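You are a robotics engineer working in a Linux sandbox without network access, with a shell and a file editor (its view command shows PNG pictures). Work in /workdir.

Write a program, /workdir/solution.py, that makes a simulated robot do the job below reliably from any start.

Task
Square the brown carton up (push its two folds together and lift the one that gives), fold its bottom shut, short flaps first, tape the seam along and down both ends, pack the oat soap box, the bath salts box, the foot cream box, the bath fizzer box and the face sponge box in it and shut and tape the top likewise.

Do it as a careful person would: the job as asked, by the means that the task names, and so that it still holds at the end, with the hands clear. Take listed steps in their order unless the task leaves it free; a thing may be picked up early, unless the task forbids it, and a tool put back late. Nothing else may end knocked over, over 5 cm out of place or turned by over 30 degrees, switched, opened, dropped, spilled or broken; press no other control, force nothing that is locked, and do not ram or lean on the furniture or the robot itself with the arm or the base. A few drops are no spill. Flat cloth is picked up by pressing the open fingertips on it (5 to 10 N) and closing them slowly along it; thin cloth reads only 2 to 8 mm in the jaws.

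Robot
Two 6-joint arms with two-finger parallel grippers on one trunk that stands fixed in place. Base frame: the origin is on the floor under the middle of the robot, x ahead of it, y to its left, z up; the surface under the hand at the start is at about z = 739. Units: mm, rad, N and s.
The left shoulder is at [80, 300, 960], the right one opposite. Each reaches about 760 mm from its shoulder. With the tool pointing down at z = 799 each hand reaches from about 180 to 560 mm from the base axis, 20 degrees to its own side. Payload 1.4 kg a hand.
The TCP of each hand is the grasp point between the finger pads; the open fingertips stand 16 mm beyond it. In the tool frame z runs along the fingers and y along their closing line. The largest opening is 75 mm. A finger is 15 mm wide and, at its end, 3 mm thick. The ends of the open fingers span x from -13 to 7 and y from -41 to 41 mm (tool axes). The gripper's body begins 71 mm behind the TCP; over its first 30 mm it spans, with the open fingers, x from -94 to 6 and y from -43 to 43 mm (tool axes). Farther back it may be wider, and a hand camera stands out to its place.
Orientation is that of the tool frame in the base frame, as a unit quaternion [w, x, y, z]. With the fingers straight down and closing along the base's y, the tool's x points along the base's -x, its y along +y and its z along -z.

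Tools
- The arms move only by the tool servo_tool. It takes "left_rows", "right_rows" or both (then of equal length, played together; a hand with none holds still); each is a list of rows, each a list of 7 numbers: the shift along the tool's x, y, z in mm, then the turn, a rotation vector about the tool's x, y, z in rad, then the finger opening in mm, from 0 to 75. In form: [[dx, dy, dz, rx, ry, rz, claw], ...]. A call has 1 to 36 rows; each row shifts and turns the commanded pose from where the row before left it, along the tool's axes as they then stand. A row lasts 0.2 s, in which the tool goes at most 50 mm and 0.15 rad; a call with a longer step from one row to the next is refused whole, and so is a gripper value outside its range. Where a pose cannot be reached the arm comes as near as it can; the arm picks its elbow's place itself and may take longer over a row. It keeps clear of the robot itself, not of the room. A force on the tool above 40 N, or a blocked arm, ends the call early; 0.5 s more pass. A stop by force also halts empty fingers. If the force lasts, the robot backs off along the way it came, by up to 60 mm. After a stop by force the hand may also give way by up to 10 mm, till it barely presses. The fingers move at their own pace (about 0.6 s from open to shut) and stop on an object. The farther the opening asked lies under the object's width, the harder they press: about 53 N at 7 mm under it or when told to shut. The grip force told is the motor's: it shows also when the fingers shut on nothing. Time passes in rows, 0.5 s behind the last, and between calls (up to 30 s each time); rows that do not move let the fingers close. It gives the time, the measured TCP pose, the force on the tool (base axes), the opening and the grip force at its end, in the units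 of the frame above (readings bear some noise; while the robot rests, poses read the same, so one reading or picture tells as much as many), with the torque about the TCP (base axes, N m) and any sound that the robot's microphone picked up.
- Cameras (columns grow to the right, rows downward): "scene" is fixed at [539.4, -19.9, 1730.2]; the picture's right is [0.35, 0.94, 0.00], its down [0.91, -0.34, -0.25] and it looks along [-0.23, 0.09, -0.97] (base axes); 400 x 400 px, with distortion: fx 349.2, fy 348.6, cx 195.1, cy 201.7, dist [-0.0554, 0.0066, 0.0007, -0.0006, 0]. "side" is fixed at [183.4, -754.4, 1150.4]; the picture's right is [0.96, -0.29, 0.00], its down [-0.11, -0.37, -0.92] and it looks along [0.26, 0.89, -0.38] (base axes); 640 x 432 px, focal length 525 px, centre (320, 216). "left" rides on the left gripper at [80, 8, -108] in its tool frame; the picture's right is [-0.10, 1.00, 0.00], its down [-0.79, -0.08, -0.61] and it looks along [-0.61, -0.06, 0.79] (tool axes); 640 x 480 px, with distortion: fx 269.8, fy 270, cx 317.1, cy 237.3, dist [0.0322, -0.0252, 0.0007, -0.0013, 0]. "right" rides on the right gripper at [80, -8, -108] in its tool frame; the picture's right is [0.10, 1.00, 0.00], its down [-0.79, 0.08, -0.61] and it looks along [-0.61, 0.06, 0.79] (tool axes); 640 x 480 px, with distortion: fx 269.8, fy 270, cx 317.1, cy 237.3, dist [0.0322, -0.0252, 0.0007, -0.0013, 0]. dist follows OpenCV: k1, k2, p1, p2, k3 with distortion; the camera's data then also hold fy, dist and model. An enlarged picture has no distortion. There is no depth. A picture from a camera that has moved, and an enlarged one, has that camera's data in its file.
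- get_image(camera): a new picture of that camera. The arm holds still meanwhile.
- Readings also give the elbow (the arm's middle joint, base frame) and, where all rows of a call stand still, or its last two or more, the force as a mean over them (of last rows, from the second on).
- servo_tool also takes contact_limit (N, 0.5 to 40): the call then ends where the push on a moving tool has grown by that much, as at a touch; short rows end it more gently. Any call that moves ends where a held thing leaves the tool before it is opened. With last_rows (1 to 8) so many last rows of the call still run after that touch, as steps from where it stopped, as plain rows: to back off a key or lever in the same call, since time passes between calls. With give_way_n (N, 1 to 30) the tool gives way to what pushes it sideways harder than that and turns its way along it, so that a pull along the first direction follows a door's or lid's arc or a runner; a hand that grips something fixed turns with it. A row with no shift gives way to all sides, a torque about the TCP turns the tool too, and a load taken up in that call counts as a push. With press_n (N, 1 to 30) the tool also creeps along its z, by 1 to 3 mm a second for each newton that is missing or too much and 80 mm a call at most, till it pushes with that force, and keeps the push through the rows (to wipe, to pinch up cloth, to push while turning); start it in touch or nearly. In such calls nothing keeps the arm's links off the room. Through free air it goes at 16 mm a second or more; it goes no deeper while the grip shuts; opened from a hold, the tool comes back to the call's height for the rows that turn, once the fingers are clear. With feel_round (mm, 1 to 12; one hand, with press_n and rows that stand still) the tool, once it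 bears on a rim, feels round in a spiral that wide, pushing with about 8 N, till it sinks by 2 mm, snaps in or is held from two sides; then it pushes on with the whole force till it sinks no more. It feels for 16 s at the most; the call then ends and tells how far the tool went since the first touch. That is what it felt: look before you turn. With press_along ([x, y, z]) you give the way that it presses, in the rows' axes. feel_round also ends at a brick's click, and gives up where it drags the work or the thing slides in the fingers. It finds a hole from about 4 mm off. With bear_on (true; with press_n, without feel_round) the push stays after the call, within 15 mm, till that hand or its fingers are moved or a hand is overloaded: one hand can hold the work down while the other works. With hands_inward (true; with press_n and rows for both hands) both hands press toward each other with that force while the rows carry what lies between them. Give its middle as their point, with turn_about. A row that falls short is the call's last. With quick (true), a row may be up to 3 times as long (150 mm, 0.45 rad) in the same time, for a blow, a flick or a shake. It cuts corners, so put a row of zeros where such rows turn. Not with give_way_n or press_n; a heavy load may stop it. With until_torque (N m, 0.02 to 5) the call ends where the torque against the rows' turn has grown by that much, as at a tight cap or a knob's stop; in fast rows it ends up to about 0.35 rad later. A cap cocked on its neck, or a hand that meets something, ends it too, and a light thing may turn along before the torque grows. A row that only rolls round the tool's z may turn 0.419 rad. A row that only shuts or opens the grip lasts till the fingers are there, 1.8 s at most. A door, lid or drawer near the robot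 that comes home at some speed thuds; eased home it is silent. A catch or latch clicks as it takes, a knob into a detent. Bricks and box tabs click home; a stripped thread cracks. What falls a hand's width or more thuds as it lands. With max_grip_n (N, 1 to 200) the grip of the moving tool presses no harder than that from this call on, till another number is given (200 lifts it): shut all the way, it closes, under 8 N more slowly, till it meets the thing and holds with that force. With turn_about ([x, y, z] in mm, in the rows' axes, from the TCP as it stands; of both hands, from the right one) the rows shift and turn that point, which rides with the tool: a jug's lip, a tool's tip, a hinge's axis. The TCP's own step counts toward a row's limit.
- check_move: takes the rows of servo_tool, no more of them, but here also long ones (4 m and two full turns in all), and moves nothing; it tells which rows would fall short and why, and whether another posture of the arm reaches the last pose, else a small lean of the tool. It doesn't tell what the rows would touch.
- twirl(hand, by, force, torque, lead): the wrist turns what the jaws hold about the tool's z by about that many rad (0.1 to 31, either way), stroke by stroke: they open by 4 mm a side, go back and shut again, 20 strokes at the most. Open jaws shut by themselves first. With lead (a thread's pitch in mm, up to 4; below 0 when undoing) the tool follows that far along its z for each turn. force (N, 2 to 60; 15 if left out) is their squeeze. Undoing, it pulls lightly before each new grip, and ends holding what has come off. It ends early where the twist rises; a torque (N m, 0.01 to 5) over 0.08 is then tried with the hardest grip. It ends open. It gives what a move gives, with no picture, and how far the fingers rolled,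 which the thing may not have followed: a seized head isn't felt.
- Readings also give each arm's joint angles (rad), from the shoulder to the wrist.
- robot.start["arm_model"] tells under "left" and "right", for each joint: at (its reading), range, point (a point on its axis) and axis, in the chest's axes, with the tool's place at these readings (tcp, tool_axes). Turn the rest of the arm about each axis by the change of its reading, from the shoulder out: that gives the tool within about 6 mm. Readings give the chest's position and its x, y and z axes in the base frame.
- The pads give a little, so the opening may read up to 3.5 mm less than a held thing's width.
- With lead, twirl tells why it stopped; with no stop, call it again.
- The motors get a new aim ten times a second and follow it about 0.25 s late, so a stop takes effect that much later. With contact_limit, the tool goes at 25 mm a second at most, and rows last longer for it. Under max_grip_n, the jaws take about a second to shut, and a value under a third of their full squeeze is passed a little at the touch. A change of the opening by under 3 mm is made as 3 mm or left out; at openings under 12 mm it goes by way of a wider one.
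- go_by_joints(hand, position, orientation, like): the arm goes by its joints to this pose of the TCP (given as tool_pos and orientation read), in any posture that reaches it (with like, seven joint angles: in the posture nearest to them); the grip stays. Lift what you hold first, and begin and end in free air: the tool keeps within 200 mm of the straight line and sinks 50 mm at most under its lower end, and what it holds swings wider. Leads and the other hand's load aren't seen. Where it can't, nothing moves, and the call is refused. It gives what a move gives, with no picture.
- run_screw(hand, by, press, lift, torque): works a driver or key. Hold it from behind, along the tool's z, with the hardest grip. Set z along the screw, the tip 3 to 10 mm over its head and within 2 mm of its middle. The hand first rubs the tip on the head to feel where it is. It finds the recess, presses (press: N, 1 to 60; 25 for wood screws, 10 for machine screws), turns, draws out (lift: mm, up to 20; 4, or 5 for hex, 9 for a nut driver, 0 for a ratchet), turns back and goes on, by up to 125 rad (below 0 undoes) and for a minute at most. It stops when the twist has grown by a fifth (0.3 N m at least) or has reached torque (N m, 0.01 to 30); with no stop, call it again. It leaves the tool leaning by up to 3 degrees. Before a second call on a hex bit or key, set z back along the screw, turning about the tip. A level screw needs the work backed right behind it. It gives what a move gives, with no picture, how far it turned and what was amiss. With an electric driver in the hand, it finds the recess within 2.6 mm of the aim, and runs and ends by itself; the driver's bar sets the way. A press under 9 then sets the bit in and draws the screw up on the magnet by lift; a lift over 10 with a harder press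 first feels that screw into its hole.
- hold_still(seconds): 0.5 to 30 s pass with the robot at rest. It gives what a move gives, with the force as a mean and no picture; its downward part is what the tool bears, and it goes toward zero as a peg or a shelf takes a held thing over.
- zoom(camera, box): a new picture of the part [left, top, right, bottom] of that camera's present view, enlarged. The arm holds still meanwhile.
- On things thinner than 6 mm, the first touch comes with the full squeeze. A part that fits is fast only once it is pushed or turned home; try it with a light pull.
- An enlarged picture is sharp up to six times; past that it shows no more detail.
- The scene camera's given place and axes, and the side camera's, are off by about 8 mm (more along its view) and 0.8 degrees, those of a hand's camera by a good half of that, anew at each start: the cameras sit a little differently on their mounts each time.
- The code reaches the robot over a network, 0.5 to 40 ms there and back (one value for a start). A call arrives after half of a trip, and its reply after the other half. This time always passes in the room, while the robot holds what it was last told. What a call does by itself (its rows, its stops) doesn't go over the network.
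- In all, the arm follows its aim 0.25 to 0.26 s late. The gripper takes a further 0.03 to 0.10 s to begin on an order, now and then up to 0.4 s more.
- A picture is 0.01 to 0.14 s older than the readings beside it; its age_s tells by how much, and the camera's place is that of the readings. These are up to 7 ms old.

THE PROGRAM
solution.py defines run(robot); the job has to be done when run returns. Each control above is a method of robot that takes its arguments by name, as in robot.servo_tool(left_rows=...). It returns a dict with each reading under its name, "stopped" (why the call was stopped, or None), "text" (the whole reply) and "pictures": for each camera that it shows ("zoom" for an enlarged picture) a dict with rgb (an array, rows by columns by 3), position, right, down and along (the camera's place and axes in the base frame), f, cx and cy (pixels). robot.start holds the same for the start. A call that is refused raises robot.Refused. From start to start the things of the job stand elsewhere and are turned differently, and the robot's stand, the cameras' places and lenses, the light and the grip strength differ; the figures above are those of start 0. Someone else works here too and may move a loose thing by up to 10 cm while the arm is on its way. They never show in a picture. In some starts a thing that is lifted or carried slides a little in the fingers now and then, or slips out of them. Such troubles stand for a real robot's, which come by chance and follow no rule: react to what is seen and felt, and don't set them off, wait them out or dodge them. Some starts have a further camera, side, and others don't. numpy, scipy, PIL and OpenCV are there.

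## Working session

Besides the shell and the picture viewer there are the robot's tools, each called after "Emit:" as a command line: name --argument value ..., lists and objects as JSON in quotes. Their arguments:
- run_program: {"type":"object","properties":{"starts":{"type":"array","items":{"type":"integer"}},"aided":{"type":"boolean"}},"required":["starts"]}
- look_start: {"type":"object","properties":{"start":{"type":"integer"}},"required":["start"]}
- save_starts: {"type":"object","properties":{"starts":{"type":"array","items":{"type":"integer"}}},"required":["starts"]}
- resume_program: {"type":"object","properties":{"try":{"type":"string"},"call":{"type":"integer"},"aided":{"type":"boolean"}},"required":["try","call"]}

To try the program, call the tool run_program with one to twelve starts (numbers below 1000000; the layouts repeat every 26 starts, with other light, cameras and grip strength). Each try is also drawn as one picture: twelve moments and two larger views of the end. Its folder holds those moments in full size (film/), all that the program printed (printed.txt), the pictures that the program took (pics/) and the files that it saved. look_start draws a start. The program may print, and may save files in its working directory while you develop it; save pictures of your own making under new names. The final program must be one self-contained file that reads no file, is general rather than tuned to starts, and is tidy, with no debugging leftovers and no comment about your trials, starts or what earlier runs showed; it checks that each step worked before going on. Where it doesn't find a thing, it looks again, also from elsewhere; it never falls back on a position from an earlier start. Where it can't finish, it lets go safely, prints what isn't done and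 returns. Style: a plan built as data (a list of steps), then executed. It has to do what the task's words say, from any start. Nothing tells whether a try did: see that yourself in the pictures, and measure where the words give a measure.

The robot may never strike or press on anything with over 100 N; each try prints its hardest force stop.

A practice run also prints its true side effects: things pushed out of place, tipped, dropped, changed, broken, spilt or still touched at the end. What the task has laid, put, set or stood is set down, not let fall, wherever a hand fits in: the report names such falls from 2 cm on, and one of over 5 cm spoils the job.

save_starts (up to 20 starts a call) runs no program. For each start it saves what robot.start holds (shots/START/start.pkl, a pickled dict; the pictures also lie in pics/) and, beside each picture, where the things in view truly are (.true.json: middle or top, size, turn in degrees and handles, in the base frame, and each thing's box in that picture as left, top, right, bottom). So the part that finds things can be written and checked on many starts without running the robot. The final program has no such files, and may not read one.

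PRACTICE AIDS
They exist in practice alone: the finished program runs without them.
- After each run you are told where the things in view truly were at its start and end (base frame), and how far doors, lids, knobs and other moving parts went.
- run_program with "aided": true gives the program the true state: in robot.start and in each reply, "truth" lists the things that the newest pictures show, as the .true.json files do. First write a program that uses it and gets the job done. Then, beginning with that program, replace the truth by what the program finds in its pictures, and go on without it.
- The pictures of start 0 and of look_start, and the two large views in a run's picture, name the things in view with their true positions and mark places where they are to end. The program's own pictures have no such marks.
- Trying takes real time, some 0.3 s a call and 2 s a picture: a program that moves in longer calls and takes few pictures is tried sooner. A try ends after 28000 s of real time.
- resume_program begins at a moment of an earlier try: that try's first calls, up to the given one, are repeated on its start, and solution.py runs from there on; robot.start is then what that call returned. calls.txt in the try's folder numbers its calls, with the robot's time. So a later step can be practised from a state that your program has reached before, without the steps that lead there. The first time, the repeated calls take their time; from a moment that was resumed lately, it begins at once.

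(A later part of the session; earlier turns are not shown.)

```bash
cd /workdir && sed -n 305,382p src/g_job.py; cat src/e_paths.py
```

```text
        if lags["right"][2] < -7:
            pose, half = rig.blocks["tape tray"]
            rig.blocks["tape tray"] = Block(pose, half + (5, 5, 0))
            raise Failed("the right fingers do not get down to the table")
        for h in SIDE:
            paths[h] = shifted(paths[h], -lags["right"] * (1, 1, 0) - lags[h] * UP)

        def go(*stages, wider=0, share=1):
            aims = {h: [Aim(path[k].pose, path[k].grip and path[k].grip + wider, share * path[k].force) for k in stages]
                    for h, path in paths.items()}
            rig.move(aims, 8, rest=1)
            return norm(rig.pose("right") @ TIP - rig.pose("left") @ TIP)

        for wider in (0, 3.5, -3.5):
            if go(2, wider=wider) < 360 or (shut := go(3, wider=wider)) < 340:
                self.note("slipped", option=(wider, rig.width("right")), snap=None)  # DEV
                self.fold_height -= 0.7
                raise Failed("a fingertip has slipped over its fold")
            self.note("shut", option=(*lags.values(), shut, rig.width("right")), snap=None)  # DEV
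            if go(4, 5, 6, wider=wider) < shut - 8:
                go(7, 8, 9, wider=wider)
                go(8, 7, wider=wider, share=0.3)
                go(6, wider=wider, share=0)
                return
            go(3, wider=wider)
        raise Failed("the carton's folds do not give")

    def unfold(self):
        if self.carton.is_flat:
            self.bring(lambda carton: [*squarings(carton, self.trays())[:2], reachings(lying(carton.flat, 90))],
                       lambda carton: [carton, lying(carton.flat, 98)])
            self.pry(self.reach_folds())
            self.expect(*self.guesses)
            self.rig.withdraw()
            self.see_carton()
        if self.carton.is_flat:
            raise Failed("the carton has fallen flat again")

    def square(self):
        rig, flat = self.rig, self.carton.flat
        self.follow(self.reach_folds(), 2, speed=10)
        self.note("square", snap=None)  # DEV
        onward = overbending(flat, rig.pose("right"))
        self.follow(onward, 0, 1, speed=6, rest=1)
        self.expect(*self.guesses[::-1])
        rig.shift("left", flat.R @ (-20, 0, 20))
        rig.shift("left", flat.R @ (-10, 0, 50))
        rig.park("left")
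        self.follow(onward, 1, 4, speed=10)
        self.note("over", snap=None)  # DEV
        rig.wait(10)
        self.follow(onward, 4, speed=12)
        self.see_carton()
        if not -20 < self.carton.skew < 7:
            raise Failed("the carton does not stay square")

    def stand(self, needs=short_foldings):
        """Stand the lying carton at a place where the hands can do what is needed next."""
        if self.carton.is_upright:
            return
        if self.rate(reachings(self.carton), enough=0)[0] < 0:
            self.bring(lambda carton: [reachings(carton)])
        first = self.carton

        def standings(last):
            return ways(functools.partial(standing, first, last.pose), SIDE, SWINGS, (1, -1))

        upright = first._replace(pose=level(*first.pose.p[:2], self.height + first.foot, heading(first.pose.R[:, 0])))
        last = self.station(upright, lambda carton: [*needs(carton), standings(carton)])
        (hand, *_), paths = self.choose("standing the carton up", standings(last))
        self.approach(paths)
        self.guesses += [last, upright]
        try:
            self.follow(paths, 1, 5, speed=15, rest=2)
            self.follow(paths, 5, -2, speed=18)
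            self.note("hangs", snap=last.pose.p)  # DEV
            self.follow(paths, -2, -1, speed=8, rest=1)
        finally:
from d_find import *

# ---------------------------------------------------------------- paths of the hands
# Each function gives {hand: [aims]}; the first aim of a path is clear of the work.


def tip_aim(frame, point, R, grip=0, force=ZERO, near=()):
    """An aim for the fingertips, with place, axes and force given in a frame."""
    return Aim(frame @ tip_at(vec(*point), R), grip, frame.R @ force, near)


def leaning(hand, point, lean):
    """Tool axes that point down and lean away from the hand's shoulder."""
    return turn(UP, heading(point - SHOULDER * (1, SIDE[hand], 1))) @ turn(EY, -lean) @ DOWN


def sliding(body, course, hand, point, out, force, lean, tilt, roll):
    """One of two fingertips that lead a body through some poses; it bears on a point of a face.

    The fingers are tilted toward that face, and rolled from where their flat side would meet it.
    """
    def aim(at, gap, lift, push):
        normal, R = at.R @ out, leaning(hand, at @ point, lean)
        if tilt:
            R = axes(-normal, np.cross(normal, R[:, 2])) @ turn(EX, tilt - 90)
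        near = [body._replace(pose=at @ course[0].inverse() @ body.pose)]
        return Aim(tip_at(at @ point + gap * normal + lift * UP, R @ turn(UP, roll)), 0, -push * normal, near)

    first = [aim(course[0], *step) for step in ((30, 50, 0), (12, 0, 0), (5, 0, 0), (0, 0, 2))]
    last = [aim(course[-1], *step) for step in ((12, 0, 0), (30, 50, 0))]
    return {hand: first + [aim(at, 0, 0, force) for at in course] + last}


def squaring(carton, trays, hand, along, lean, ahead, crease=9):
    """Down beside both folds, into them, up with the right one, and on till the carton is square.

    While it is flat, one right fingertip stands on the table and the other is as high as the crease;
    once it has opened, the right fingers straddle the fold and open with it. The left ones slide up
    to their fold nearly upright, as a leaning tip would dig in, and then lean away from the rising wall.
    """
    table, start = carton.flat @ Pose((8 * carton.is_flat - 75, along, -7)), 90 - carton.skew
    first, down = (19, -4 * UP) if carton.is_flat else (5, ZERO)

    def aim(s, point, force=ZERO, angle=0):
        slant = np.interp(angle, (35, 70), (10, lean)) if s > 0 else -lean
        R = axes(vec(sin(slant), ahead + angle / 400, -cos(slant)), -EY)
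        wide = crease / sin(lean) - 4 if carton.is_flat else np.interp(max(angle, start), (35, 50, 90), (34, 39, 56))
        grip = round(wide) * (s < 0)
        beside = vec(cos(lean), 0, -sin(lean)) if carton.is_flat else vec(-cos(lean), 0, 0.2 - sin(lean))
        return tip_aim(table, point + grip / 2 * beside, R, grip, force, trays)

    def corner(angle):
        return vec(112 + 150 * cos(angle), 0, 4 + 150 * sin(angle))

    def squeeze(angle):
        return np.interp(angle, (30, 50, 70, 90), (first, 8, 5.5, 4.5)) * unit(corner(angle) + (110, 0, -4))

    fold, other, push = vec(-113, 0, 2), corner(start) + (1, 0, -2), squeeze(start)
    angles = np.maximum((10, 22, 35, 50, 70, 90), start)
    if hand == "left":
        return [aim(1, fold + (-20, 0, 70)), aim(1, fold - 17 * EX, -3 * UP), aim(1, fold, vec(5, 0, -2)),
                aim(1, fold, push * EX - 3 * UP), *(aim(1, fold, squeeze(a) * EX - 2 * UP, a) for a in angles)]
    return [aim(-1, other + (12, 0, 70)), aim(-1, other - down + vec(16, 0, 4) * (not carton.is_flat), down),
            aim(-1, other - down, down - 2 * unit(push)), aim(-1, other - down, down - push),
            *(aim(-1, corner(a), -squeeze(a), a) for a in angles)]


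def overbending(flat, square):
    """Press the raised corner on, far past square, so that the creases set."""
    def aim(angle, down, left, lift=0):
        shift = flat.R @ (150 * cos(angle), 0, 150 * sin(angle) - 150 + lift)
        return Aim(square + shift, None, -flat.R @ (left, 0, down))

    return {"right": [aim(92, 15, 3), aim(105, 14, 2), aim(120, 10, 2), aim(136, 9, 2.5, 5),
                      *(aim(angle, 0, 0, 8) for angle in (135, 120, 105, 90)), aim(80, 0, 0, 60)]}


def flap_grasp(hinge, bend, swing, flip):
    """The tool pose that holds a flap by its faces; its hinge runs along x, with y into the carton."""
    z = turn(EY, swing) @ -UP
    return hinge @ Pose(ZERO, turn(EX, -bend)) @ Pose(62 * UP, axes(z, flip * np.cross(z, EY)))


def standing(carton, last, hand, swing, flip):
    """Take the upper long flap of the lying carton, tip it up, carry it by that flap and set it down."""
    first, foot = carton.pose, carton.foot

    def aim(pose, bend, grip, weight=0):
        return Aim(flap_grasp(pose @ Pose((0, -77, 51)), bend, swing, flip), grip, weight * UP)

    def tipped(angle):
        return first @ Pose((0, 79, -foot), turn(EX, angle)) @ Pose((0, -79, foot))

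    before = aim(first + -15 * UP, -22, 70)._replace(near=Carton(first + -15 * UP, (0, 0, 0, -22)).panels()[4:8])
    path = [Aim(before.pose + first.R @ (0, -17, 42), 70), before]
    if last:
        path += [aim(first, -22, 20), aim(tipped(10), -12, 12), aim(tipped(16), -6, 0, 1), aim(tipped(22), 0, 0, 1)]
        for t in (0.25, 0.5, 0.75, 1):
            pose = tipped(22).toward(last, t)
            lowest = pose.p[2] - np.abs(pose.R[2]) @ (114, 79, foot)
            path.append(aim(pose + (last.p[2] - foot + 32 - lowest) * UP, 0, 0, 1.5))
        path += [aim(last, 0, 0), Aim(aim(last, 0, 0).pose.back(55), 40)]
    return {hand: path}


def creasing(carton, k, hand, swing, flip, along):
    """Pinch a flap and turn it in, which breaks its crease with no push on the carton."""
    hinge = carton.pose @ level(0, 0, 0, 90 * k) @ level((112, 77)[k % 2], along, (47, 51)[k % 2], 90)
    near, start = [panel for other, panel in enumerate(carton.panels()[4:8]) if other != k], carton.flaps[k]

    def aim(bend, grip, off=0):
        return Aim(flap_grasp(hinge, bend, swing, flip).back(off) + off / 3 * UP, grip, ZERO, near)

    return {hand: [aim(start, 50, 36), aim(start, 50), aim(start, 0), aim(25, 0), aim(48, 0), aim(28, 0),
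                   aim(28, 40), aim(28, 40, 36)]}


def short_folding(carton, hand, ahead, twist):
    """The fingertips press a creased short flap far in."""
    s, path, near = SIDE[hand], [], Carton(carton.pose).panels()[5:8:2]
    for angle in np.maximum((10, 35, 60, 80, 100, 120, 140), carton.flaps[1 - s] - 15):
        z = np.tan(np.radians([-s * 36, -np.interp(angle, (30, 100), (ahead, 0)), -45]))
        out, normal = vec(-s * sin(angle), 0, cos(angle)), vec(s * cos(angle), 0, sin(angle))
        path.append(tip_aim(carton.top, vec(110 * s, 0, -4) + 55 * out + 6 * normal, turn(UP, twist) @ axes(z, s * EX),
                            0, -min(6, 3 * len(path)) * normal, near))
    return {hand: [Aim(path[0].pose.back(35), 0), *path]}


def ridge(R):
    """The edge of the shut fingers that faces -x: its angle from upright, and its run in y for each mm of that slope."""
    corners = np.array([(x, y, -87) for x in (-78, 6) for y in (-18, 18)]) @ R.T
    return max((heading((z, -x)), y / math.hypot(x, z)) for x, y, z in corners)


ROOFS = [(R, *ridge(R)) for R in TURNS if 56 < ridge(R)[0] < 68 and abs(ridge(R)[1]) < 1.5]


def long_folding(carton, side, along, hand, roof):
    """Fold one long flap in under the sloping side of the fingers, which keep clear of the other."""
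    R, slope, run = roof
    hinge = carton.top @ level(along, 77 * side, 0, 90 * side)
    other = carton.top @ Pose((0, -77 * side, 0), turn(EX, -side * carton.flaps[2 + side])) @ Pose(37 * UP)
    near = [Block(other, vec(110, 2, 38)), Block(carton.pose, vec(114, 79, 47))]

    def aim(angle, force):
        out, face = vec(-sin(angle), 0, cos(angle)), max(angle, slope)
        point, normal = 45 * out, vec(cos(face), 0, sin(face))
        if angle < slope:
            point = 75 * out + np.interp(angle, (0, 55), (20, 30)) * vec(sin(slope), 0, -cos(slope))
        return tip_aim(hinge, point + 5 * normal - 22 * run * EY, R, 0, -force * unit(normal + 0.7 * UP),
                       near if angle < 80 else near[:1])

    start = max(18, carton.flaps[2 - side] - 4)
    path = [aim(*step) for step in ((start, 0), (40, 4), (55, 5), (70, 8), (88, 13), (60, 0))]
    return {hand: [Aim(path[0].pose + 60 * UP, 0), *path, Aim(path[-1].pose + hinge.R @ (25, 0, 70), 0)]}


def holding(carton, lean):
    """One open finger on each long flap presses both shut."""
    top, middle = carton.top, np.clip(37.5 * (sin(carton.flaps[3]) - sin(carton.flaps[1])), -6, 6)
    R = axes(vec(-sin(lean), 0, -cos(lean)), EX)
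    course = ((1, 100, 75, 0), (1, 66, 75, 0), (1, 45, 75, 3), (0.5, 25, 65, 8), (0, 4, 50, 17))
    return {"left": [tip_aim(top, (55, share * middle, z), R, grip, -force * UP)
                     for share, z, grip, force in course]}


def steadying(top, R, along):
    """The left fingertips press on the far edge of the shut carton, beside the gun's way."""
    near = [Block(top @ Pose(-51 * UP), vec(114, 79, 52))]
    course = (((along, -105, 50), 0), ((along, -56, 20), 0), ((along, -56, 5), 15))
    return {"left": [tip_aim(top, point, R, 0, -force * UP, near) for point, force in course]}


GUN_BALLS = np.array([(0, 0, z, 13) for z in (-18, 0, 18)] + [(-12, 22, z, 10) for z in (-18, 18)]
                     + [(HUB[0] + 29 * cos(a), HUB[1] + 29 * sin(a), 0, 28) for a in range(0, 360, 45)]
                     + [(-45, 12, 0, 26)] + [(x, HANDLE[1], 0, 17) for x in range(-170, -290, -28)], float)


def gun_blocks(gun):
    return {"tape gun": Block(gun @ Pose((-75, 51, 0)), vec(87, 64, 29)),
            "handle": Block(gun @ Pose(HANDLE), vec(63, 11, 16))}


def gun_grasp(lean, flip):
    return Pose((-202 - 9 * flip, HANDLE[1], 0), axes(vec(sin(lean), 0, -cos(lean)), -flip * EX))


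TAPING_GRASP = gun_grasp(8, -1)


Stroke = namedtuple("Stroke", "first last normal")
Stroke.__doc__ = "A run of the roller's middle between two (x, z, lean of the gun) over a face of the carton."
STRIP = [Stroke((-126, -48, 5), (-126, -6, 5), -EX), Stroke((-102, 15, 5), (-10, 15, 5), UP),
         Stroke((-18, 15, 5), (103, 15, 56), UP), Stroke((126, -12, 56), (126, -48, 56), EX)]
READY, TEAR = vec(-156, -54, 5), vec(150, 45, 56)


def gun_aim(top, place, grasp=TAPING_GRASP, force=ZERO):
    x, z, lean = place
    gun = Pose((x, 0, z), axes(EY, vec(-sin(lean), 0, -cos(lean))))
    return Aim(top @ gun @ grasp, 0, top.R @ force)


Slot = namedtuple("Slot", "side under gap depth")
Slot.__doc__ = """Where a box goes: toward which long wall, and on which other box;
how far over that it is let go, and how far down its sides the fingers reach."""
SLOTS = {"bath salts box": Slot(-1, None, 10, 26), "oat soap box": Slot(1, None, 12, 21),
         "foot cream box": Slot(0, None, 14, 16), "face sponge box": Slot(-1, "bath salts box", 7, 19),
         "bath fizzer box": Slot(1, "oat soap box", 7, 24)}
FLOOR, BRIM = -45, 126
PACKER = "left"
GENTLY = 28


def facings(half):
    """The turns of the tool over a box in which the jaws span it."""
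    return [yaw for yaw in (0, 180, 90, 270) if half[0 if yaw % 180 else 1] < 30]


def gift_grasp(half, slot, facing, tilt, cant=0, twist=0):
    """The tool pose on a box, tilted about the jaws' line, which may be canted and twisted."""
    R = turn(UP, twist) @ turn(EX, cant) @ turn(EY, tilt) @ axes(-UP, EX)
    along, depth = (-1.4 * tilt, slot.depth) if abs(tilt) < 10 and not cant else ((8 + abs(twist) / 3) * sin(tilt), half[2] + 1)
    return level(0, 0, 0, facing) @ tip_at(vec(along, 0, half[2] - depth), R)


def squared(grasp):
    """A grasp after the shutting jaws have turned the thing square to them."""
    line = grasp.R[:, 1]
    return Pose(ZERO, Rotation.from_rotvec(np.cross(line, np.round(0.7 * line))).as_matrix()) @ grasp


def load(name, half, grasp):
    """The load that the tape gun is, or a box of this half size."""
    thing = grasp.inverse()
    if name in GIFTS:
        corners = thing @ np.array(list(itertools.product(*zip(8 - half, half - 8))))
        return Load((name,), grasp, np.column_stack([corners, np.full(8, 10)]), 1, thing.p, TIP)
    balls = np.column_stack([thing @ GUN_BALLS[:, :3], GUN_BALLS[:, 3]])
    return Load((name, "handle"), grasp, balls, 4.6, thing @ (-125, 45, -3), thing.p)


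def entering(carton, pose, hang, entry):
    """Down between the flaps to a tool pose in the carton; over them the tool leans outward by entry."""
    near = [Block(at, half + (2, 3, 0)) for at, half in carton.panels()[:8]]

    def aim(z, inward, lean):
        at = carton.pose @ (pose + (0, -inward * pose.p[1], z - pose.p[2]))
        return Aim(Pose(at.p, leaning(PACKER, at.p, lean) @ leaning(PACKER, at.p, 0).T @ at.R), 0, ZERO, near)

    return {PACKER: [aim(BRIM + hang + 22, 0.3, entry), aim(BRIM - 5, 0.3, 0.6 * entry),
                     aim(BRIM - 55, 0.3, 0.15 * entry), aim(pose.p[2] + 28, 0, 0), aim(pose.p[2], 0, 0)]}


def placing(carton, half, slot, base, lean, tilt, yaw, entry):
    box = Pose((0, slot.side * (24 + 1.15 * lean), FLOOR + base + slot.gap + half[2]),
               turn(EX, slot.side * lean) @ turn(UP, yaw))
    return entering(carton, box @ gift_grasp(half, slot, 0, tilt), 2 * half[2] + half[0] * sin(entry), entry)


def spreading(carton, across, yaw, entry):
    """The shut fingers go down between the two outer boxes."""
    return entering(carton, tip_at(vec(0, across, FLOOR + 23), turn(UP, yaw) @ DOWN), 20, entry)
```

```bash
cd /workdir && cat src/b_motion.py; cat src/c_vision.py
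```

```text
from a_geometry import *

# ---------------------------------------------------------------- motion

Aim = namedtuple("Aim", "pose grip force near", defaults=(None, ZERO, ()))
Aim.__doc__ = """A tool pose, the finger opening, the force to put on the work there,
and the blocks that nothing but shut fingertips may touch."""
Load = namedtuple("Load", "names grasp balls weight centre contact")
Load.__doc__ = """What a hand carries: the names of its blocks, the tool's pose on it, and in the
tool frame the balls that fill it, its weight's centre and the point that does the work."""
NO_LOAD = Load((), Pose(), np.zeros((0, 4)), 0, ZERO, TIP)
DOWN = axes(-UP, -EX)
TURNS = [turn(UP, way) @ turn(EY, -lean) @ turn(UP, roll - way) @ DOWN
         for lean in range(0, 76, 15)
         for way in np.linspace(0, 360, max(1, round(22 * sin(lean))), endpoint=False)
         for roll in range(0, 360, 30)]
PARKED = vec(0.1, -0.7, 2.1, 1.15, 1.57, 0)


def tip_at(point, R):
    return Pose(point - R @ TIP, R)


def shifted(path, by):
    return [aim._replace(pose=aim.pose + by) for aim in path]


class Arm:
    """One arm. Its poses are true ones; its joint angles and its command are the motors'."""

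    def __init__(self, hand):
        self.hand = hand
        self.base, self.offsets = Pose(), np.zeros(6)
        self.aim = self.command = None
        self.load, self.push, self.astray = NO_LOAD, ZERO, False

    def pose_at(self, q):
        return self.base @ tool_pose(self.hand, q + self.offsets)

    def solve(self, pose):
        """Joint angles for a pose, and how far (rad) they are from any limit."""
        q, margin = joints(self.hand, self.base.inverse() @ pose)
        q -= self.offsets
        return q, min(margin, *(q - JOINT_LOW).tolist(), *(JOINT_HIGH - q).tolist())

    def joints(self):
        return self.solve(self.aim.pose)[0]

    def yielding(self, aim):
        """The joint angles under whose command the soft joints come to rest at the aim."""
        q = self.solve(aim.pose)[0]
        torque = joint_torque(self.hand, q + self.offsets, self.load.contact, aim.force)
        torque += joint_torque(self.hand, q + self.offsets, self.load.centre, UP * self.load.weight)
        return np.clip(q + torque / JOINT_STIFFNESS, JOINT_LOW, JOINT_HIGH)

    def balls(self, q, grip=None):
        grip = self.aim.grip if grip is None else grip
        carried = np.vstack([hand_balls(self.hand, grip), self.load.balls])
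        balls = arm_balls(self.hand, np.atleast_2d(q) + self.offsets, carried)
        balls[..., :3] = self.base @ balls[..., :3]
        return balls


class Rig:
    """The robot, its last readings and the blocks that its arms keep clear of."""

    berth = 10

    def __init__(self, robot):
        self.robot = robot
        self.reading = robot.start
        self.arms = {h: Arm(h) for h in SIDE}
        self.blocks = {}
        self.sounds = []
        self.random = np.random.default_rng(0)
        self.take_stock()

    def take_stock(self, *hands):
        """Take the measured poses for the commanded ones."""
        for h in hands or SIDE:
            arm = self.arms[h]
            arm.command, arm.astray = self.read_pose(h), bool(hands)
            arm.aim = Aim(self.pose(h), 0 if arm.load.weight else min(75, max(0, self.width(h))))

    def read_pose(self, hand):
        w, x, y, z = self.reading[hand + "_orientation"]
        return Pose(self.reading[hand + "_tool_pos"], Rotation.from_quat([x, y, z, w]).as_matrix())

    def angles(self, hand):
        return joints(hand, self.read_pose(hand))[0]

    def pose(self, hand):
        return self.arms[hand].pose_at(self.angles(hand))

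    def width(self, hand):
        return self.reading[hand + "_width"]

    def force(self, hand):
        return vec(*self.reading.get(hand + "_mean force", self.reading[hand + "_force"]))

    def wait(self, seconds):
        self.reading = self.robot.hold_still(seconds=seconds)

    def move(self, paths, speed=25, rest=0):
        """Lead the hands through lists of aims, together, at so many mm a row."""
        paths = {h: [p] if isinstance(p, Aim) else p for h, p in paths.items()}
        tracks = {h: [self.arms[h].aim] for h in paths}
        for i in range(max(map(len, paths.values()))):
            legs, count = {}, 1
            for h, path in paths.items():
                a, b = tracks[h][-1], path[min(i, len(path) - 1)]
                legs[h] = a, b
                contact = self.arms[h].load.contact
                count = max(count, norm(b.pose.p - a.pose.p) / speed, norm(b.force - a.force) / 4,
                            norm(b.pose @ contact - a.pose @ contact) / speed,
                            norm(turn_vector(a.pose.R.T @ b.pose.R)) / min(0.13, speed / 150))
            count = int(np.ceil(count - 1e-6))
            for h, (a, b) in legs.items():
                pivot = Pose(self.arms[h].load.contact)
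                tracks[h] += [Aim((a.pose @ pivot).toward(b.pose @ pivot, t) @ pivot.inverse(),
                                  a.grip if b.grip is None else b.grip,
                                  a.force + (b.force - a.force) * t)
                              for t in np.arange(1, count + 1) / count]
        steps = [{h: track[k] for h, track in tracks.items()}
                 for k in range(1, len(tracks[next(iter(tracks))]))]
        self.play(steps + steps[-1:] * rest)

    def play(self, steps, **options):
        rows, origins = {h: [] for h in steps[0]}, []
        for k, step in enumerate(steps):
            commands = {h: tool_pose(h, self.arms[h].yielding(aim)) for h, aim in step.items()}
            jumps = [self.arms[h].command.inverse() @ c for h, c in commands.items()]
            count = 1 + int(max(max(norm(j.p) / 49, norm(turn_vector(j.R)) / 0.147) for j in jumps))
            origins += [k] * count
            for h, aim in step.items():
                arm = self.arms[h]
                first = arm.command
                for t in np.arange(1, count + 1) / count:
                    command = first.toward(commands[h], t)
                    row = arm.command.inverse() @ command
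                    rows[h].append([float(v) for v in (*row.p, *turn_vector(row.R), aim.grip)])
                    arm.command, arm.aim, arm.push = command, aim, aim.force
        aims = {h: arm.aim for h, arm in self.arms.items()}
        for k in range(0, len(origins), 36):
            self.reading = self.robot.servo_tool(**{h + "_rows": r[k:k + 36] for h, r in rows.items()}, **options)
            self.sounds += re.findall(r"\w+", str(self.reading.get("heard", "")))
            self.berth = min(20, self.berth + 3 * ("meet the robot's body" in self.reading["text"]))
            trouble = self.reading["stopped"]
            for h, arm in self.arms.items():
                arm.astray |= h + " hand out of reach" in self.reading["text"]
                if arm.load.weight and (self.width(h) < 12 or h + " hand): the held thing left" in str(trouble)):
                    trouble, arm.load = "the %s has slipped from the fingers" % arm.load.names[0], NO_LOAD
            if self.reading["stopped"]:
                self.take_stock()
            if idle := re.search(r"row (\d+).*the held thing left", str(trouble)):
                return self.play([{**aims, **step} for step in steps[origins[k + int(idle[1]) - 1]:]], **options)
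            if trouble:
                raise Failed(trouble)

    def resync(self, hand):
        """After a row that fell short, bring the robot's command back to the one kept here."""
        arm = self.arms[hand]
        if arm.astray:
            x, y, z, w = Rotation.from_matrix(arm.command.R).as_quat().tolist()
            try:
                self.reading = self.robot.go_by_joints(hand=hand, position=arm.command.p.tolist(),
                                                       orientation=[w, x, y, z])
                arm.astray = False
            except self.robot.Refused:
                self.take_stock(hand)

    def shift(self, hand, by, **options):
        aim = self.arms[hand].aim
        self.move({hand: Aim(aim.pose + by, aim.grip)}, **options)

    def grip(self, hand, opening, force=200):
        self.play([{hand: self.arms[hand].aim._replace(grip=opening)}] * 3, max_grip_n=force)

    def lag(self, hand, aim):
        contact = self.arms[hand].load.contact
        return aim.pose @ contact - self.pose(hand) @ contact

    def steer(self, hand, path, speed, limit=20):
        """Follow a path aim by aim, making up for where the soft arm comes to rest; gives the last lag."""
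        trim = ZERO
        for aim in path:
            self.move({hand: aim._replace(pose=aim.pose + trim)}, speed, rest=1)
            lag = self.lag(hand, aim)
            if norm(lag) > limit:
                raise Failed("the %s hand has met something on its way" % hand)
            trim = np.clip(trim + 0.7 * lag, -8, 8)
        return lag

    def lead(self, paths, speed):
        """Follow paths with a thing between both hands' tips, squeezing along the line between them."""
        trims, swing = {h: ZERO for h in SIDE}, np.eye(3)
        for pair in zip(*(paths[h] for h in SIDE)):
            aims = dict(zip(SIDE, pair))
            self.move({h: aim._replace(pose=aim.pose + trims[h], force=swing @ aim.force)
                       for h, aim in aims.items()}, speed, rest=1)
            lags = {h: self.lag(h, aim) * (1, 1, 0) for h, aim in aims.items()}
            line = pair[0].pose @ TIP - pair[1].pose @ TIP
            askew = lags["left"] - lags["right"]
            trims = {h: np.clip(trims[h] + 0.5 * (lags[h] - s * unit(line) * (askew @ unit(line)) / 2), -30, 30)
                     for h, s in SIDE.items()}
            swing = turn(UP, heading(line - askew) - heading(line))
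            self.lags = getattr(self, "lags", [])[-20:] + ["%d,%d/%d,%d" % (*lags["left"][:2], *lags["right"][:2])]  # DEV
            if max(map(norm, lags.values())) > 45 or askew @ unit(line) > 24:
                raise Failed("the fingertips have slipped")

    def gaps(self, hand, q, grip=None, ignore=()):
        """Clearance (mm) of the arm at each of the joint angles."""
        balls = self.arms[hand].balls(q, grip)
        ignore = (*ignore, *self.arms[hand].load.names)
        blocks = ROBOT_BLOCKS + [b for name, b in self.blocks.items() if name not in ignore]
        gaps = [block_gap(balls, block) for block in blocks]
        gaps.append(block_gap(balls[:, :-LINK_BALLS], Block(Pose(SHOULDER * (1, SIDE[hand], 1)), vec(55, 55, 55))))
        if "other arm" not in ignore:
            other = self.arms[OTHER[hand]]
            gaps.append(ball_gap(balls, other.balls(other.joints())) - 10)
        return np.min(gaps, 0)

    def ease(self, paths, ignore=(), beat=-np.inf):
        """How easily the paths can be followed; below zero they cannot."""
        score, angles = 1, {}
        for h, path in paths.items():
            angles[h] = []
            for aim in path:
                q, margin = self.arms[h].solve(aim.pose)
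                score = min(score, margin - 0.05)
                if score <= beat:
                    return score
                angles[h].append(q)
        for h, path in paths.items():
            for aim, q in zip(path, angles[h]):
                if aim.near and score > beat:
                    balls = self.arms[h].balls(q, aim.grip)[:, 0 if aim.grip else FINGERTIP_BALLS:]
                    score = min(score, *(block_gap(balls, block)[0] / 25 for block in aim.near))
        if score <= beat:
            return score
        grips = {h: max(a.grip or 0 for a in path) for h, path in paths.items()}
        commands = {h: [(self.arms[h].yielding(aim) if aim.force.any() else q) - self.arms[h].offsets
                        for aim, q in zip(path, angles[h])] for h, path in paths.items()}
        balls = {h: self.arms[h].balls(angles[h] + commands[h], grips[h]) for h in paths}
        if len(paths) == 2:
            ignore = (*ignore, "other arm")
            score = min(score, (ball_gap(*balls.values()).min() - 8) / 50)
        for h in paths:
            score = min(score, self.gaps(h, angles[h], grips[h], ignore).min() / 60,
                        (block_gap(balls[h], ROBOT_BLOCKS[0]).min() - self.berth) / 30)
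        return score

    def best(self, make, options, ignore=(), enough=np.inf, least=-np.inf):
        """The easiest of the paths that make(*option) gives: (ease, option, paths)."""
        best = (least, None, None)
        for option in options:
            paths = make(*option)
            score = self.ease(paths, ignore, best[0]) if paths else least
            if score > best[0]:
                best = (score, option, paths)
            if score >= enough:
                break
        return best

    def route(self, hand, goal, grip, ignore):
        """Joint angles that lead from the arm's aim to the goal through free air."""
        first = self.arms[hand].joints()
        ends = np.array([first, goal])
        weight = vec(450, 450, 400, 250, 200, 130) + 150 * bool(self.arms[hand].load.weight > 3)
        end_gaps = self.gaps(hand, ends, grip, ignore)

        def free(a, b, room):
            q = np.linspace(a, b, int(norm((b - a) * weight) / 20) + 2)
            away = norm((q[:, None] - ends) * weight)
            needed = np.minimum(room, (end_gaps - 3 + 0.1 * away).min(1))
            return all((self.gaps(hand, q[k::3], grip, ignore) >= needed[k::3]).all()
                       for k in (1, 0, 2)[:len(q)])

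        def length(way):
            return norm(np.diff(way, axis=0) * weight).sum()

        low, high = JOINT_LOW + vec(.2, .8, .5, .1, .25, .1), JOINT_HIGH - vec(.2, .2, .1, .1, .25, .1)
        for room, spread in ((35, 0.5), (25, 0.8), (15, 1.2), (8, 1.2)):
            ways = [ends]
            for _ in range(300):
                size = spread * self.random.uniform(0.2, 1)
                common = self.random.normal(0, size, 6)
                shares = [(0.5,), (0.1, 0.9), (0, 1), (0.1,), (0.9,)][self.random.integers(5)]
                vias = [first + (goal - first) * t + common + self.random.normal(0, size / 3, 6)
                        for t in shares]
                ways.append(np.array([first, *np.clip(vias, low, high), goal]))
            for way in sorted(ways, key=length):
                if all(free(a, b, room) for a, b in zip(way, way[1:])):
                    return way
        raise Failed("no free way for the %s arm" % hand)

    def travel(self, hand, aim, ignore=(), speed=40):
        """Go to an aim round everything known."""
        self.resync(hand)
        grip = self.arms[hand].aim.grip if aim.grip is None else aim.grip
        way = self.route(hand, self.arms[hand].solve(aim.pose)[0], grip, ignore)
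        path = []
        for a, b in zip(way, way[1:]):
            line = np.linspace(a, b, 9)
            p, R, _ = forward(hand, line)
            rows = max(norm(np.diff(p + R @ self.arms[hand].load.contact, axis=0)).max() / speed,
                       norm(np.diff(p, axis=0)).max() / speed,
                       norm(turn_vector(np.swapaxes(R[:-1], 1, 2) @ R[1:])).max() / 0.125,
                       np.abs(b - a).max() / 8 / 0.2) * 8.4
            path += [Aim(self.arms[hand].pose_at(q), grip) for q in np.linspace(a, b, int(rows) + 2)[1:]]
            path.append(path[-1])
        self.move({hand: path}, speed)
        self.resync(hand)

    def park(self, *hands):
        for h in hands or SIDE:
            if norm(self.arms[h].joints() - PARKED) > 0.02:
                self.travel(h, Aim(self.arms[h].pose_at(PARKED)))

    def withdraw(self):
        """Ease off whatever the hands press on, and raise them till they are clear."""
        paths = {}
        for h, arm in self.arms.items():
            paths[h] = [Aim(arm.aim.pose + -15 * arm.push / max(norm(arm.push), 1), arm.aim.grip)]
            while len(paths[h]) < 11 and self.gaps(h, arm.solve(paths[h][-1].pose)[0], None, ["other arm"]) < 15:
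                higher = paths[h][-1].pose.back(8) + 14 * UP
                if arm.solve(higher)[1] < 0:
                    break
                paths[h].append(Aim(higher, arm.aim.grip))
        self.move(paths, 12)
from b_motion import *

# ---------------------------------------------------------------- pictures


class View:
    """A picture, the camera's pose, and the balls of the arms that may hide things in it."""

    def __init__(self, camera, picture, balls):
        self.camera = camera
        self.rgb = np.asarray(picture["rgb"], np.uint8)
        self.given = self.pose = Pose(picture["position"], axes(picture["along"], picture["right"]))
        self.focal = vec(picture["f"], picture.get("fy", picture["f"]))
        self.centre = vec(picture["cx"], picture["cy"])
        self.distortion = vec(*picture.get("dist", np.zeros(5)))
        self.size = vec(*self.rgb.shape[1::-1])
        self.balls, self.free = balls, None

    def masked(self):
        """Work out how far the sight is free in each cell of 8 by 8 pixels."""
        grid = np.mgrid[4:self.size[0]:8, 4:self.size[1]:8].T
        centres, radii = self.pose.inverse() @ self.balls[:, :3], self.balls[:, 3] + 7
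        along = self.rays(grid.reshape(-1, 2)) @ centres.T
        hit = (norm(centres) ** 2 - along ** 2 < radii ** 2) & (along > radii)
        self.free = np.where(hit, along, 1e5).min(1).reshape(grid.shape[:2])
        return self

    def rays(self, pixels):
        """Unit rays in the camera's axes."""
        flat = ((pixels - self.centre) / self.focal)[:, None]
        flat = cv2.undistortPoints(flat, np.eye(3), self.distortion)[:, 0]
        return unit(np.column_stack([flat, np.ones(len(flat))]))

    def pixels(self, points):
        x, y, z = np.moveaxis(self.pose.inverse() @ points, -1, 0)
        x, y = x / np.maximum(z, 1), y / np.maximum(z, 1)
        k1, k2, p1, p2, k3 = self.distortion
        r2 = np.minimum(x * x + y * y, 3)
        gain = 1 + r2 * (k1 + r2 * (k2 + r2 * k3)) + np.clip(2 * p1 * y + 2 * p2 * x, -0.1, 0.1)
        return np.stack([x * gain + p2 * r2, y * gain + p1 * r2], -1) * self.focal + self.centre

    def sees(self, points):
        pixels = self.pixels(points)
        cell = (np.clip(pixels, 0, self.size - 5) // 8).astype(int)
        inside = ((pixels > 2) & (pixels < self.size - 3)).all(-1)
        return inside & (norm(points - self.pose.p) < self.free[cell[..., 1], cell[..., 0]])

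    def colours(self, points):
        return sample(self.rgb, self.pixels(points))


def sample(image, pixels):
    """The image's values at an array of (column, row)."""
    shape = pixels.shape[:-1]
    flat = np.resize(np.clip(pixels, -9, 9999), (int(np.prod(shape)) // 1000 + 1, 1000, 2))
    values = cv2.remap(image, flat.astype(np.float32), None, cv2.INTER_LINEAR,
                       borderMode=cv2.BORDER_REPLICATE)
    return values.reshape(-1, *image.shape[2:])[:int(np.prod(shape))].reshape(shape + image.shape[2:])


def ground(low, high, z, step):
    """A level grid of points."""
    x, y = np.mgrid[low[0]:high[0]:step, low[1]:high[1]:step]
    return np.dstack([x, y, np.full(x.shape, z)])


# ---------------------------------------------------------------- calibration

def features(view, height):
    """Rays and descriptors of the marks in a picture, and in its likeness from straight above."""
    sift = cv2.SIFT_create(2000, contrastThreshold=0.008, edgeThreshold=8)
    grid = ground((150, -650), (850, 650), height, 1.25)
    seen = cv2.erode(view.sees(grid).astype(np.uint8), np.ones((9, 9)))
    clear = np.kron(view.free > 2000, np.ones((8, 8))).astype(np.uint8)
    pixels, descriptors = [np.zeros((0, 2))], [np.zeros((0, 128), np.float32)]
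    for image, mask in ((view.rgb, clear), (view.colours(grid), seen)):
        keys, found = sift.detectAndCompute(cv2.cvtColor(image, cv2.COLOR_RGB2GRAY), mask)
        if keys:
            at = np.array([key.pt for key in keys]) - 0.25
            pixels.append(at if mask is clear else view.pixels(sample(grid, at)))
            descriptors.append(np.sqrt(found / found.sum(1, keepdims=True)))
    return view.rays(np.vstack(pixels)), np.vstack(descriptors)


def matches(views, height):
    """Marks seen in two views: both views' numbers and both rays."""
    found = [features(view, height) for view in views]
    pairs = []
    for i, j in itertools.combinations(range(len(views)), 2):
        (rays_i, marks_i), (rays_j, marks_j) = found[i], found[j]
        base = views[j].pose.p - views[i].pose.p
        if norm(base) < 40:
            continue
        alike = marks_i @ marks_j.T
        a = np.flatnonzero(alike.argmax(0)[alike.argmax(1)] == np.arange(len(alike)))
        b = alike[a].argmax(1)
        second = np.where(rays_j[b] @ rays_j.T < cos(1), alike[a], 0).max(1)
        skew = np.cross(rays_i[a] @ views[i].pose.R.T, rays_j[b] @ views[j].pose.R.T) @ unit(base)
        good = (1 - alike[a, b] < 0.6 * (1 - second)) & (np.abs(skew) < 0.2)
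        a, b = rays_i[a[good]], rays_j[b[good]]
        pairs.append((np.full(len(a), i), np.full(len(a), j), a, b))
    return [np.concatenate(part) for part in zip(*pairs)]


def adjust(errors, spread, scales, x=None):
    """Robust least squares for numbers that are expected to lie within their spread of zero."""
    x = np.zeros(len(spread)) if x is None else x
    steps = np.diag(spread)[spread > 0]
    for scale in scales:
        e = errors(x)
        slopes = np.array([errors(x + 0.001 * step) - e for step in steps]) / 0.001
        weighted = slopes / (1 + (e / scale) ** 2) ** 2 / scale ** 2
        x = x - np.linalg.solve(weighted @ slopes.T + np.eye(len(steps)),
                                weighted @ e + x[spread > 0] / spread[spread > 0]) @ steps
    return x


def nudge(numbers):
    return Pose(numbers[:3], cv2.Rodrigues(numbers[3:])[0])


class Eyes:
    """The cameras. For each it keeps the given mount and how the true one differs from that."""

    HOME = vec(0, 0.3, 1.58, 1.26, 1.57, 0)

    def __init__(self, rig):
        self.rig = rig
        first = {c: self.view(c, rig.robot.start["pictures"][c]) for c in ("scene", *SIDE)}
        self.scene = first["scene"]
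        self.mounts = {h: rig.read_pose(h).inverse() @ first[h].given for h in SIDE}
        self.slips = {c: Pose() for c in first}

    def view(self, camera, picture):
        rig = self.rig
        balls = [arm.balls(rig.angles(h), round(rig.width(h)))[0] for h, arm in rig.arms.items()]
        return View(camera, picture, np.vstack(balls))

    def angles(self, view):
        return joints(view.camera, view.given @ self.mounts[view.camera].inverse())[0]

    def look(self, camera, at=None, span=400):
        """A new view; with a point to look at, an enlarged one about so many mm wide."""
        if at is None:
            picture = self.rig.robot.get_image(camera=camera)["pictures"][camera]
        else:
            half = int(min(span / 2 * self.scene.focal[0] / norm(at - self.scene.pose.p),
                           *self.scene.size / 2))
            u, v = np.clip(self.scene.pixels(at), half, self.scene.size - half).astype(int).tolist()
            box = [u - half, v - half, u + half, v + half]
            picture = self.rig.robot.zoom(camera=camera, box=box)["pictures"]["zoom"]
        view = self.view(camera, picture)
        if camera in SIDE:
            view.pose = self.rig.arms[camera].pose_at(self.angles(view)) @ self.mounts[camera]
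        view.pose = view.pose @ self.slips[camera]
        return view.masked()

    def peer(self, hand, target, distance, slants=(0, 35), near=()):
        """Point a hand's camera at a target, at a slant from the vertical within a range."""
        mount = self.mounts[hand]

        def over(R):
            sight = R @ mount.R @ unit((0, -0.35, 1))
            if cos(slants[1]) <= -sight[2] <= cos(slants[0]):
                return {hand: [Aim(Pose(target - sight * distance - R @ mount.p, R), 75, ZERO, near)]}

        paths = self.rig.best(over, zip(TURNS), least=0.05)[2]
        if paths:
            self.rig.travel(hand, paths[hand][0])
        else:
            self.rig.park(hand)

    def watch(self, target, span=460, hands=SIDE):
        """Views of a place from the scene camera and, from beside its sight, the empty hands."""
        way = self.scene.pose.p - target
        sight = Block(Pose(target + way / 2, axes(way, EX)), vec(span / 3, span / 3, norm(way) / 2))
        hands = [h for h in hands if not self.rig.arms[h].load.weight]
        for h in sorted(hands, key=lambda h: norm(self.rig.pose(h).p - target)):
            self.peer(h, target, span, (30, 65), [sight])
        return [self.look("scene", target, span), *map(self.look, hands)]

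    def overlook(self, target):
        """Views of a place from straight over it, and from the nearer hand's resting place."""
        hand = "left" if target[1] > 0 else "right"
        self.peer(hand, target, 330, (0, 25))
        views = [self.look(hand)]
        self.rig.park(hand)
        return [*views, self.look(hand), self.look("scene", target)]

    def calibrate(self, views, height):
        """Correct arms, cameras and views so that the views agree; gives the table's height."""
        i, j, rays_i, rays_j = matches(views, height)
        angles = [self.angles(v) if v.camera in SIDE else None for v in views]
        spread = np.concatenate([[12], [4, 4, 8] + [0.008] * 3, [2.5, 2.5, 5, 0.004, 0.004, 0.004] * 2,
                                 [0.008, 0.012, 0.025, 0.06, 0.03, 0.06] * 2, ([3] * 3 + [0.01] * 3) * 2,
                                 [0.002] * 6 * len(views)])

        def unpack(x):
            parts = x[1:].reshape(-1, 6)
            self.slips = dict(zip(("scene", *SIDE), map(nudge, parts[:3])))
            for (h, arm), offsets, base in zip(self.rig.arms.items(), parts[3:5], parts[5:7]):
                home, bent = forward(h, [self.HOME, self.HOME + offsets])[0]
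                arm.offsets, arm.base = offsets, Pose(home) @ nudge(base) @ Pose(-bent)
            for view, q, play in zip(views, angles, parts[7:]):
                c = view.camera
                pose = view.given if q is None else self.rig.arms[c].pose_at(q + play) @ self.mounts[c]
                view.pose = pose @ self.slips[c]
            return np.array([v.pose.p for v in views]), np.array([v.pose.R for v in views])

        def meet(x):
            """How far (pixels) each pair of rays is from meeting, and from doing so on the table."""
            p, R = unpack(x)
            a, b = np.einsum("nij,nj->ni", R[i], rays_i), np.einsum("nij,nj->ni", R[j], rays_j)
            normal, by_a, by_b = np.cross(a, b), np.cross(p[j] - p[i], a), np.cross(p[j] - p[i], b)
            far_a, far_b = ((by * normal).sum(1) / norm(normal) ** 2 for by in (by_b, by_a))
            points = (p[i] + far_a[:, None] * a + p[j] + far_b[:, None] * b) / 2
            return (400 * (by_a * b).sum(1) / np.hypot(norm(by_a), norm(by_b)),
                    400 * (points[:, 2] - height - x[0]) * norm(normal) / np.hypot(far_a, far_b), points)

        x = adjust(lambda x: meet(x)[0], spread * (np.arange(len(spread)) < 43), (60, 30, 15, 8, 4, 3))
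        x = adjust(lambda x: meet(x)[0], spread, (4, 2, 1.5), x)
        apart, _, points = meet(x)
        good = np.abs(apart) < 1.5
        level = good & (np.abs(points[:, 2] - height) < 35)
        if level.sum() < 100:
            raise Failed("the cameras find too few marks in common")
        x[0] = np.percentile(points[level, 2], 25) - height
        used = np.concatenate([good, level])
        x = adjust(lambda x: np.concatenate(meet(x)[:2])[used], spread, (1.5, 1, 1, 1), x)
        unpack(x)
        self.x = x  # DEV
        for h, arm in self.rig.arms.items():
            arm.aim = arm.aim._replace(pose=arm.pose_at(joints(h, arm.command)[0]))
        self.scene.pose = self.scene.given @ self.slips["scene"]
        return height + x[0]
```

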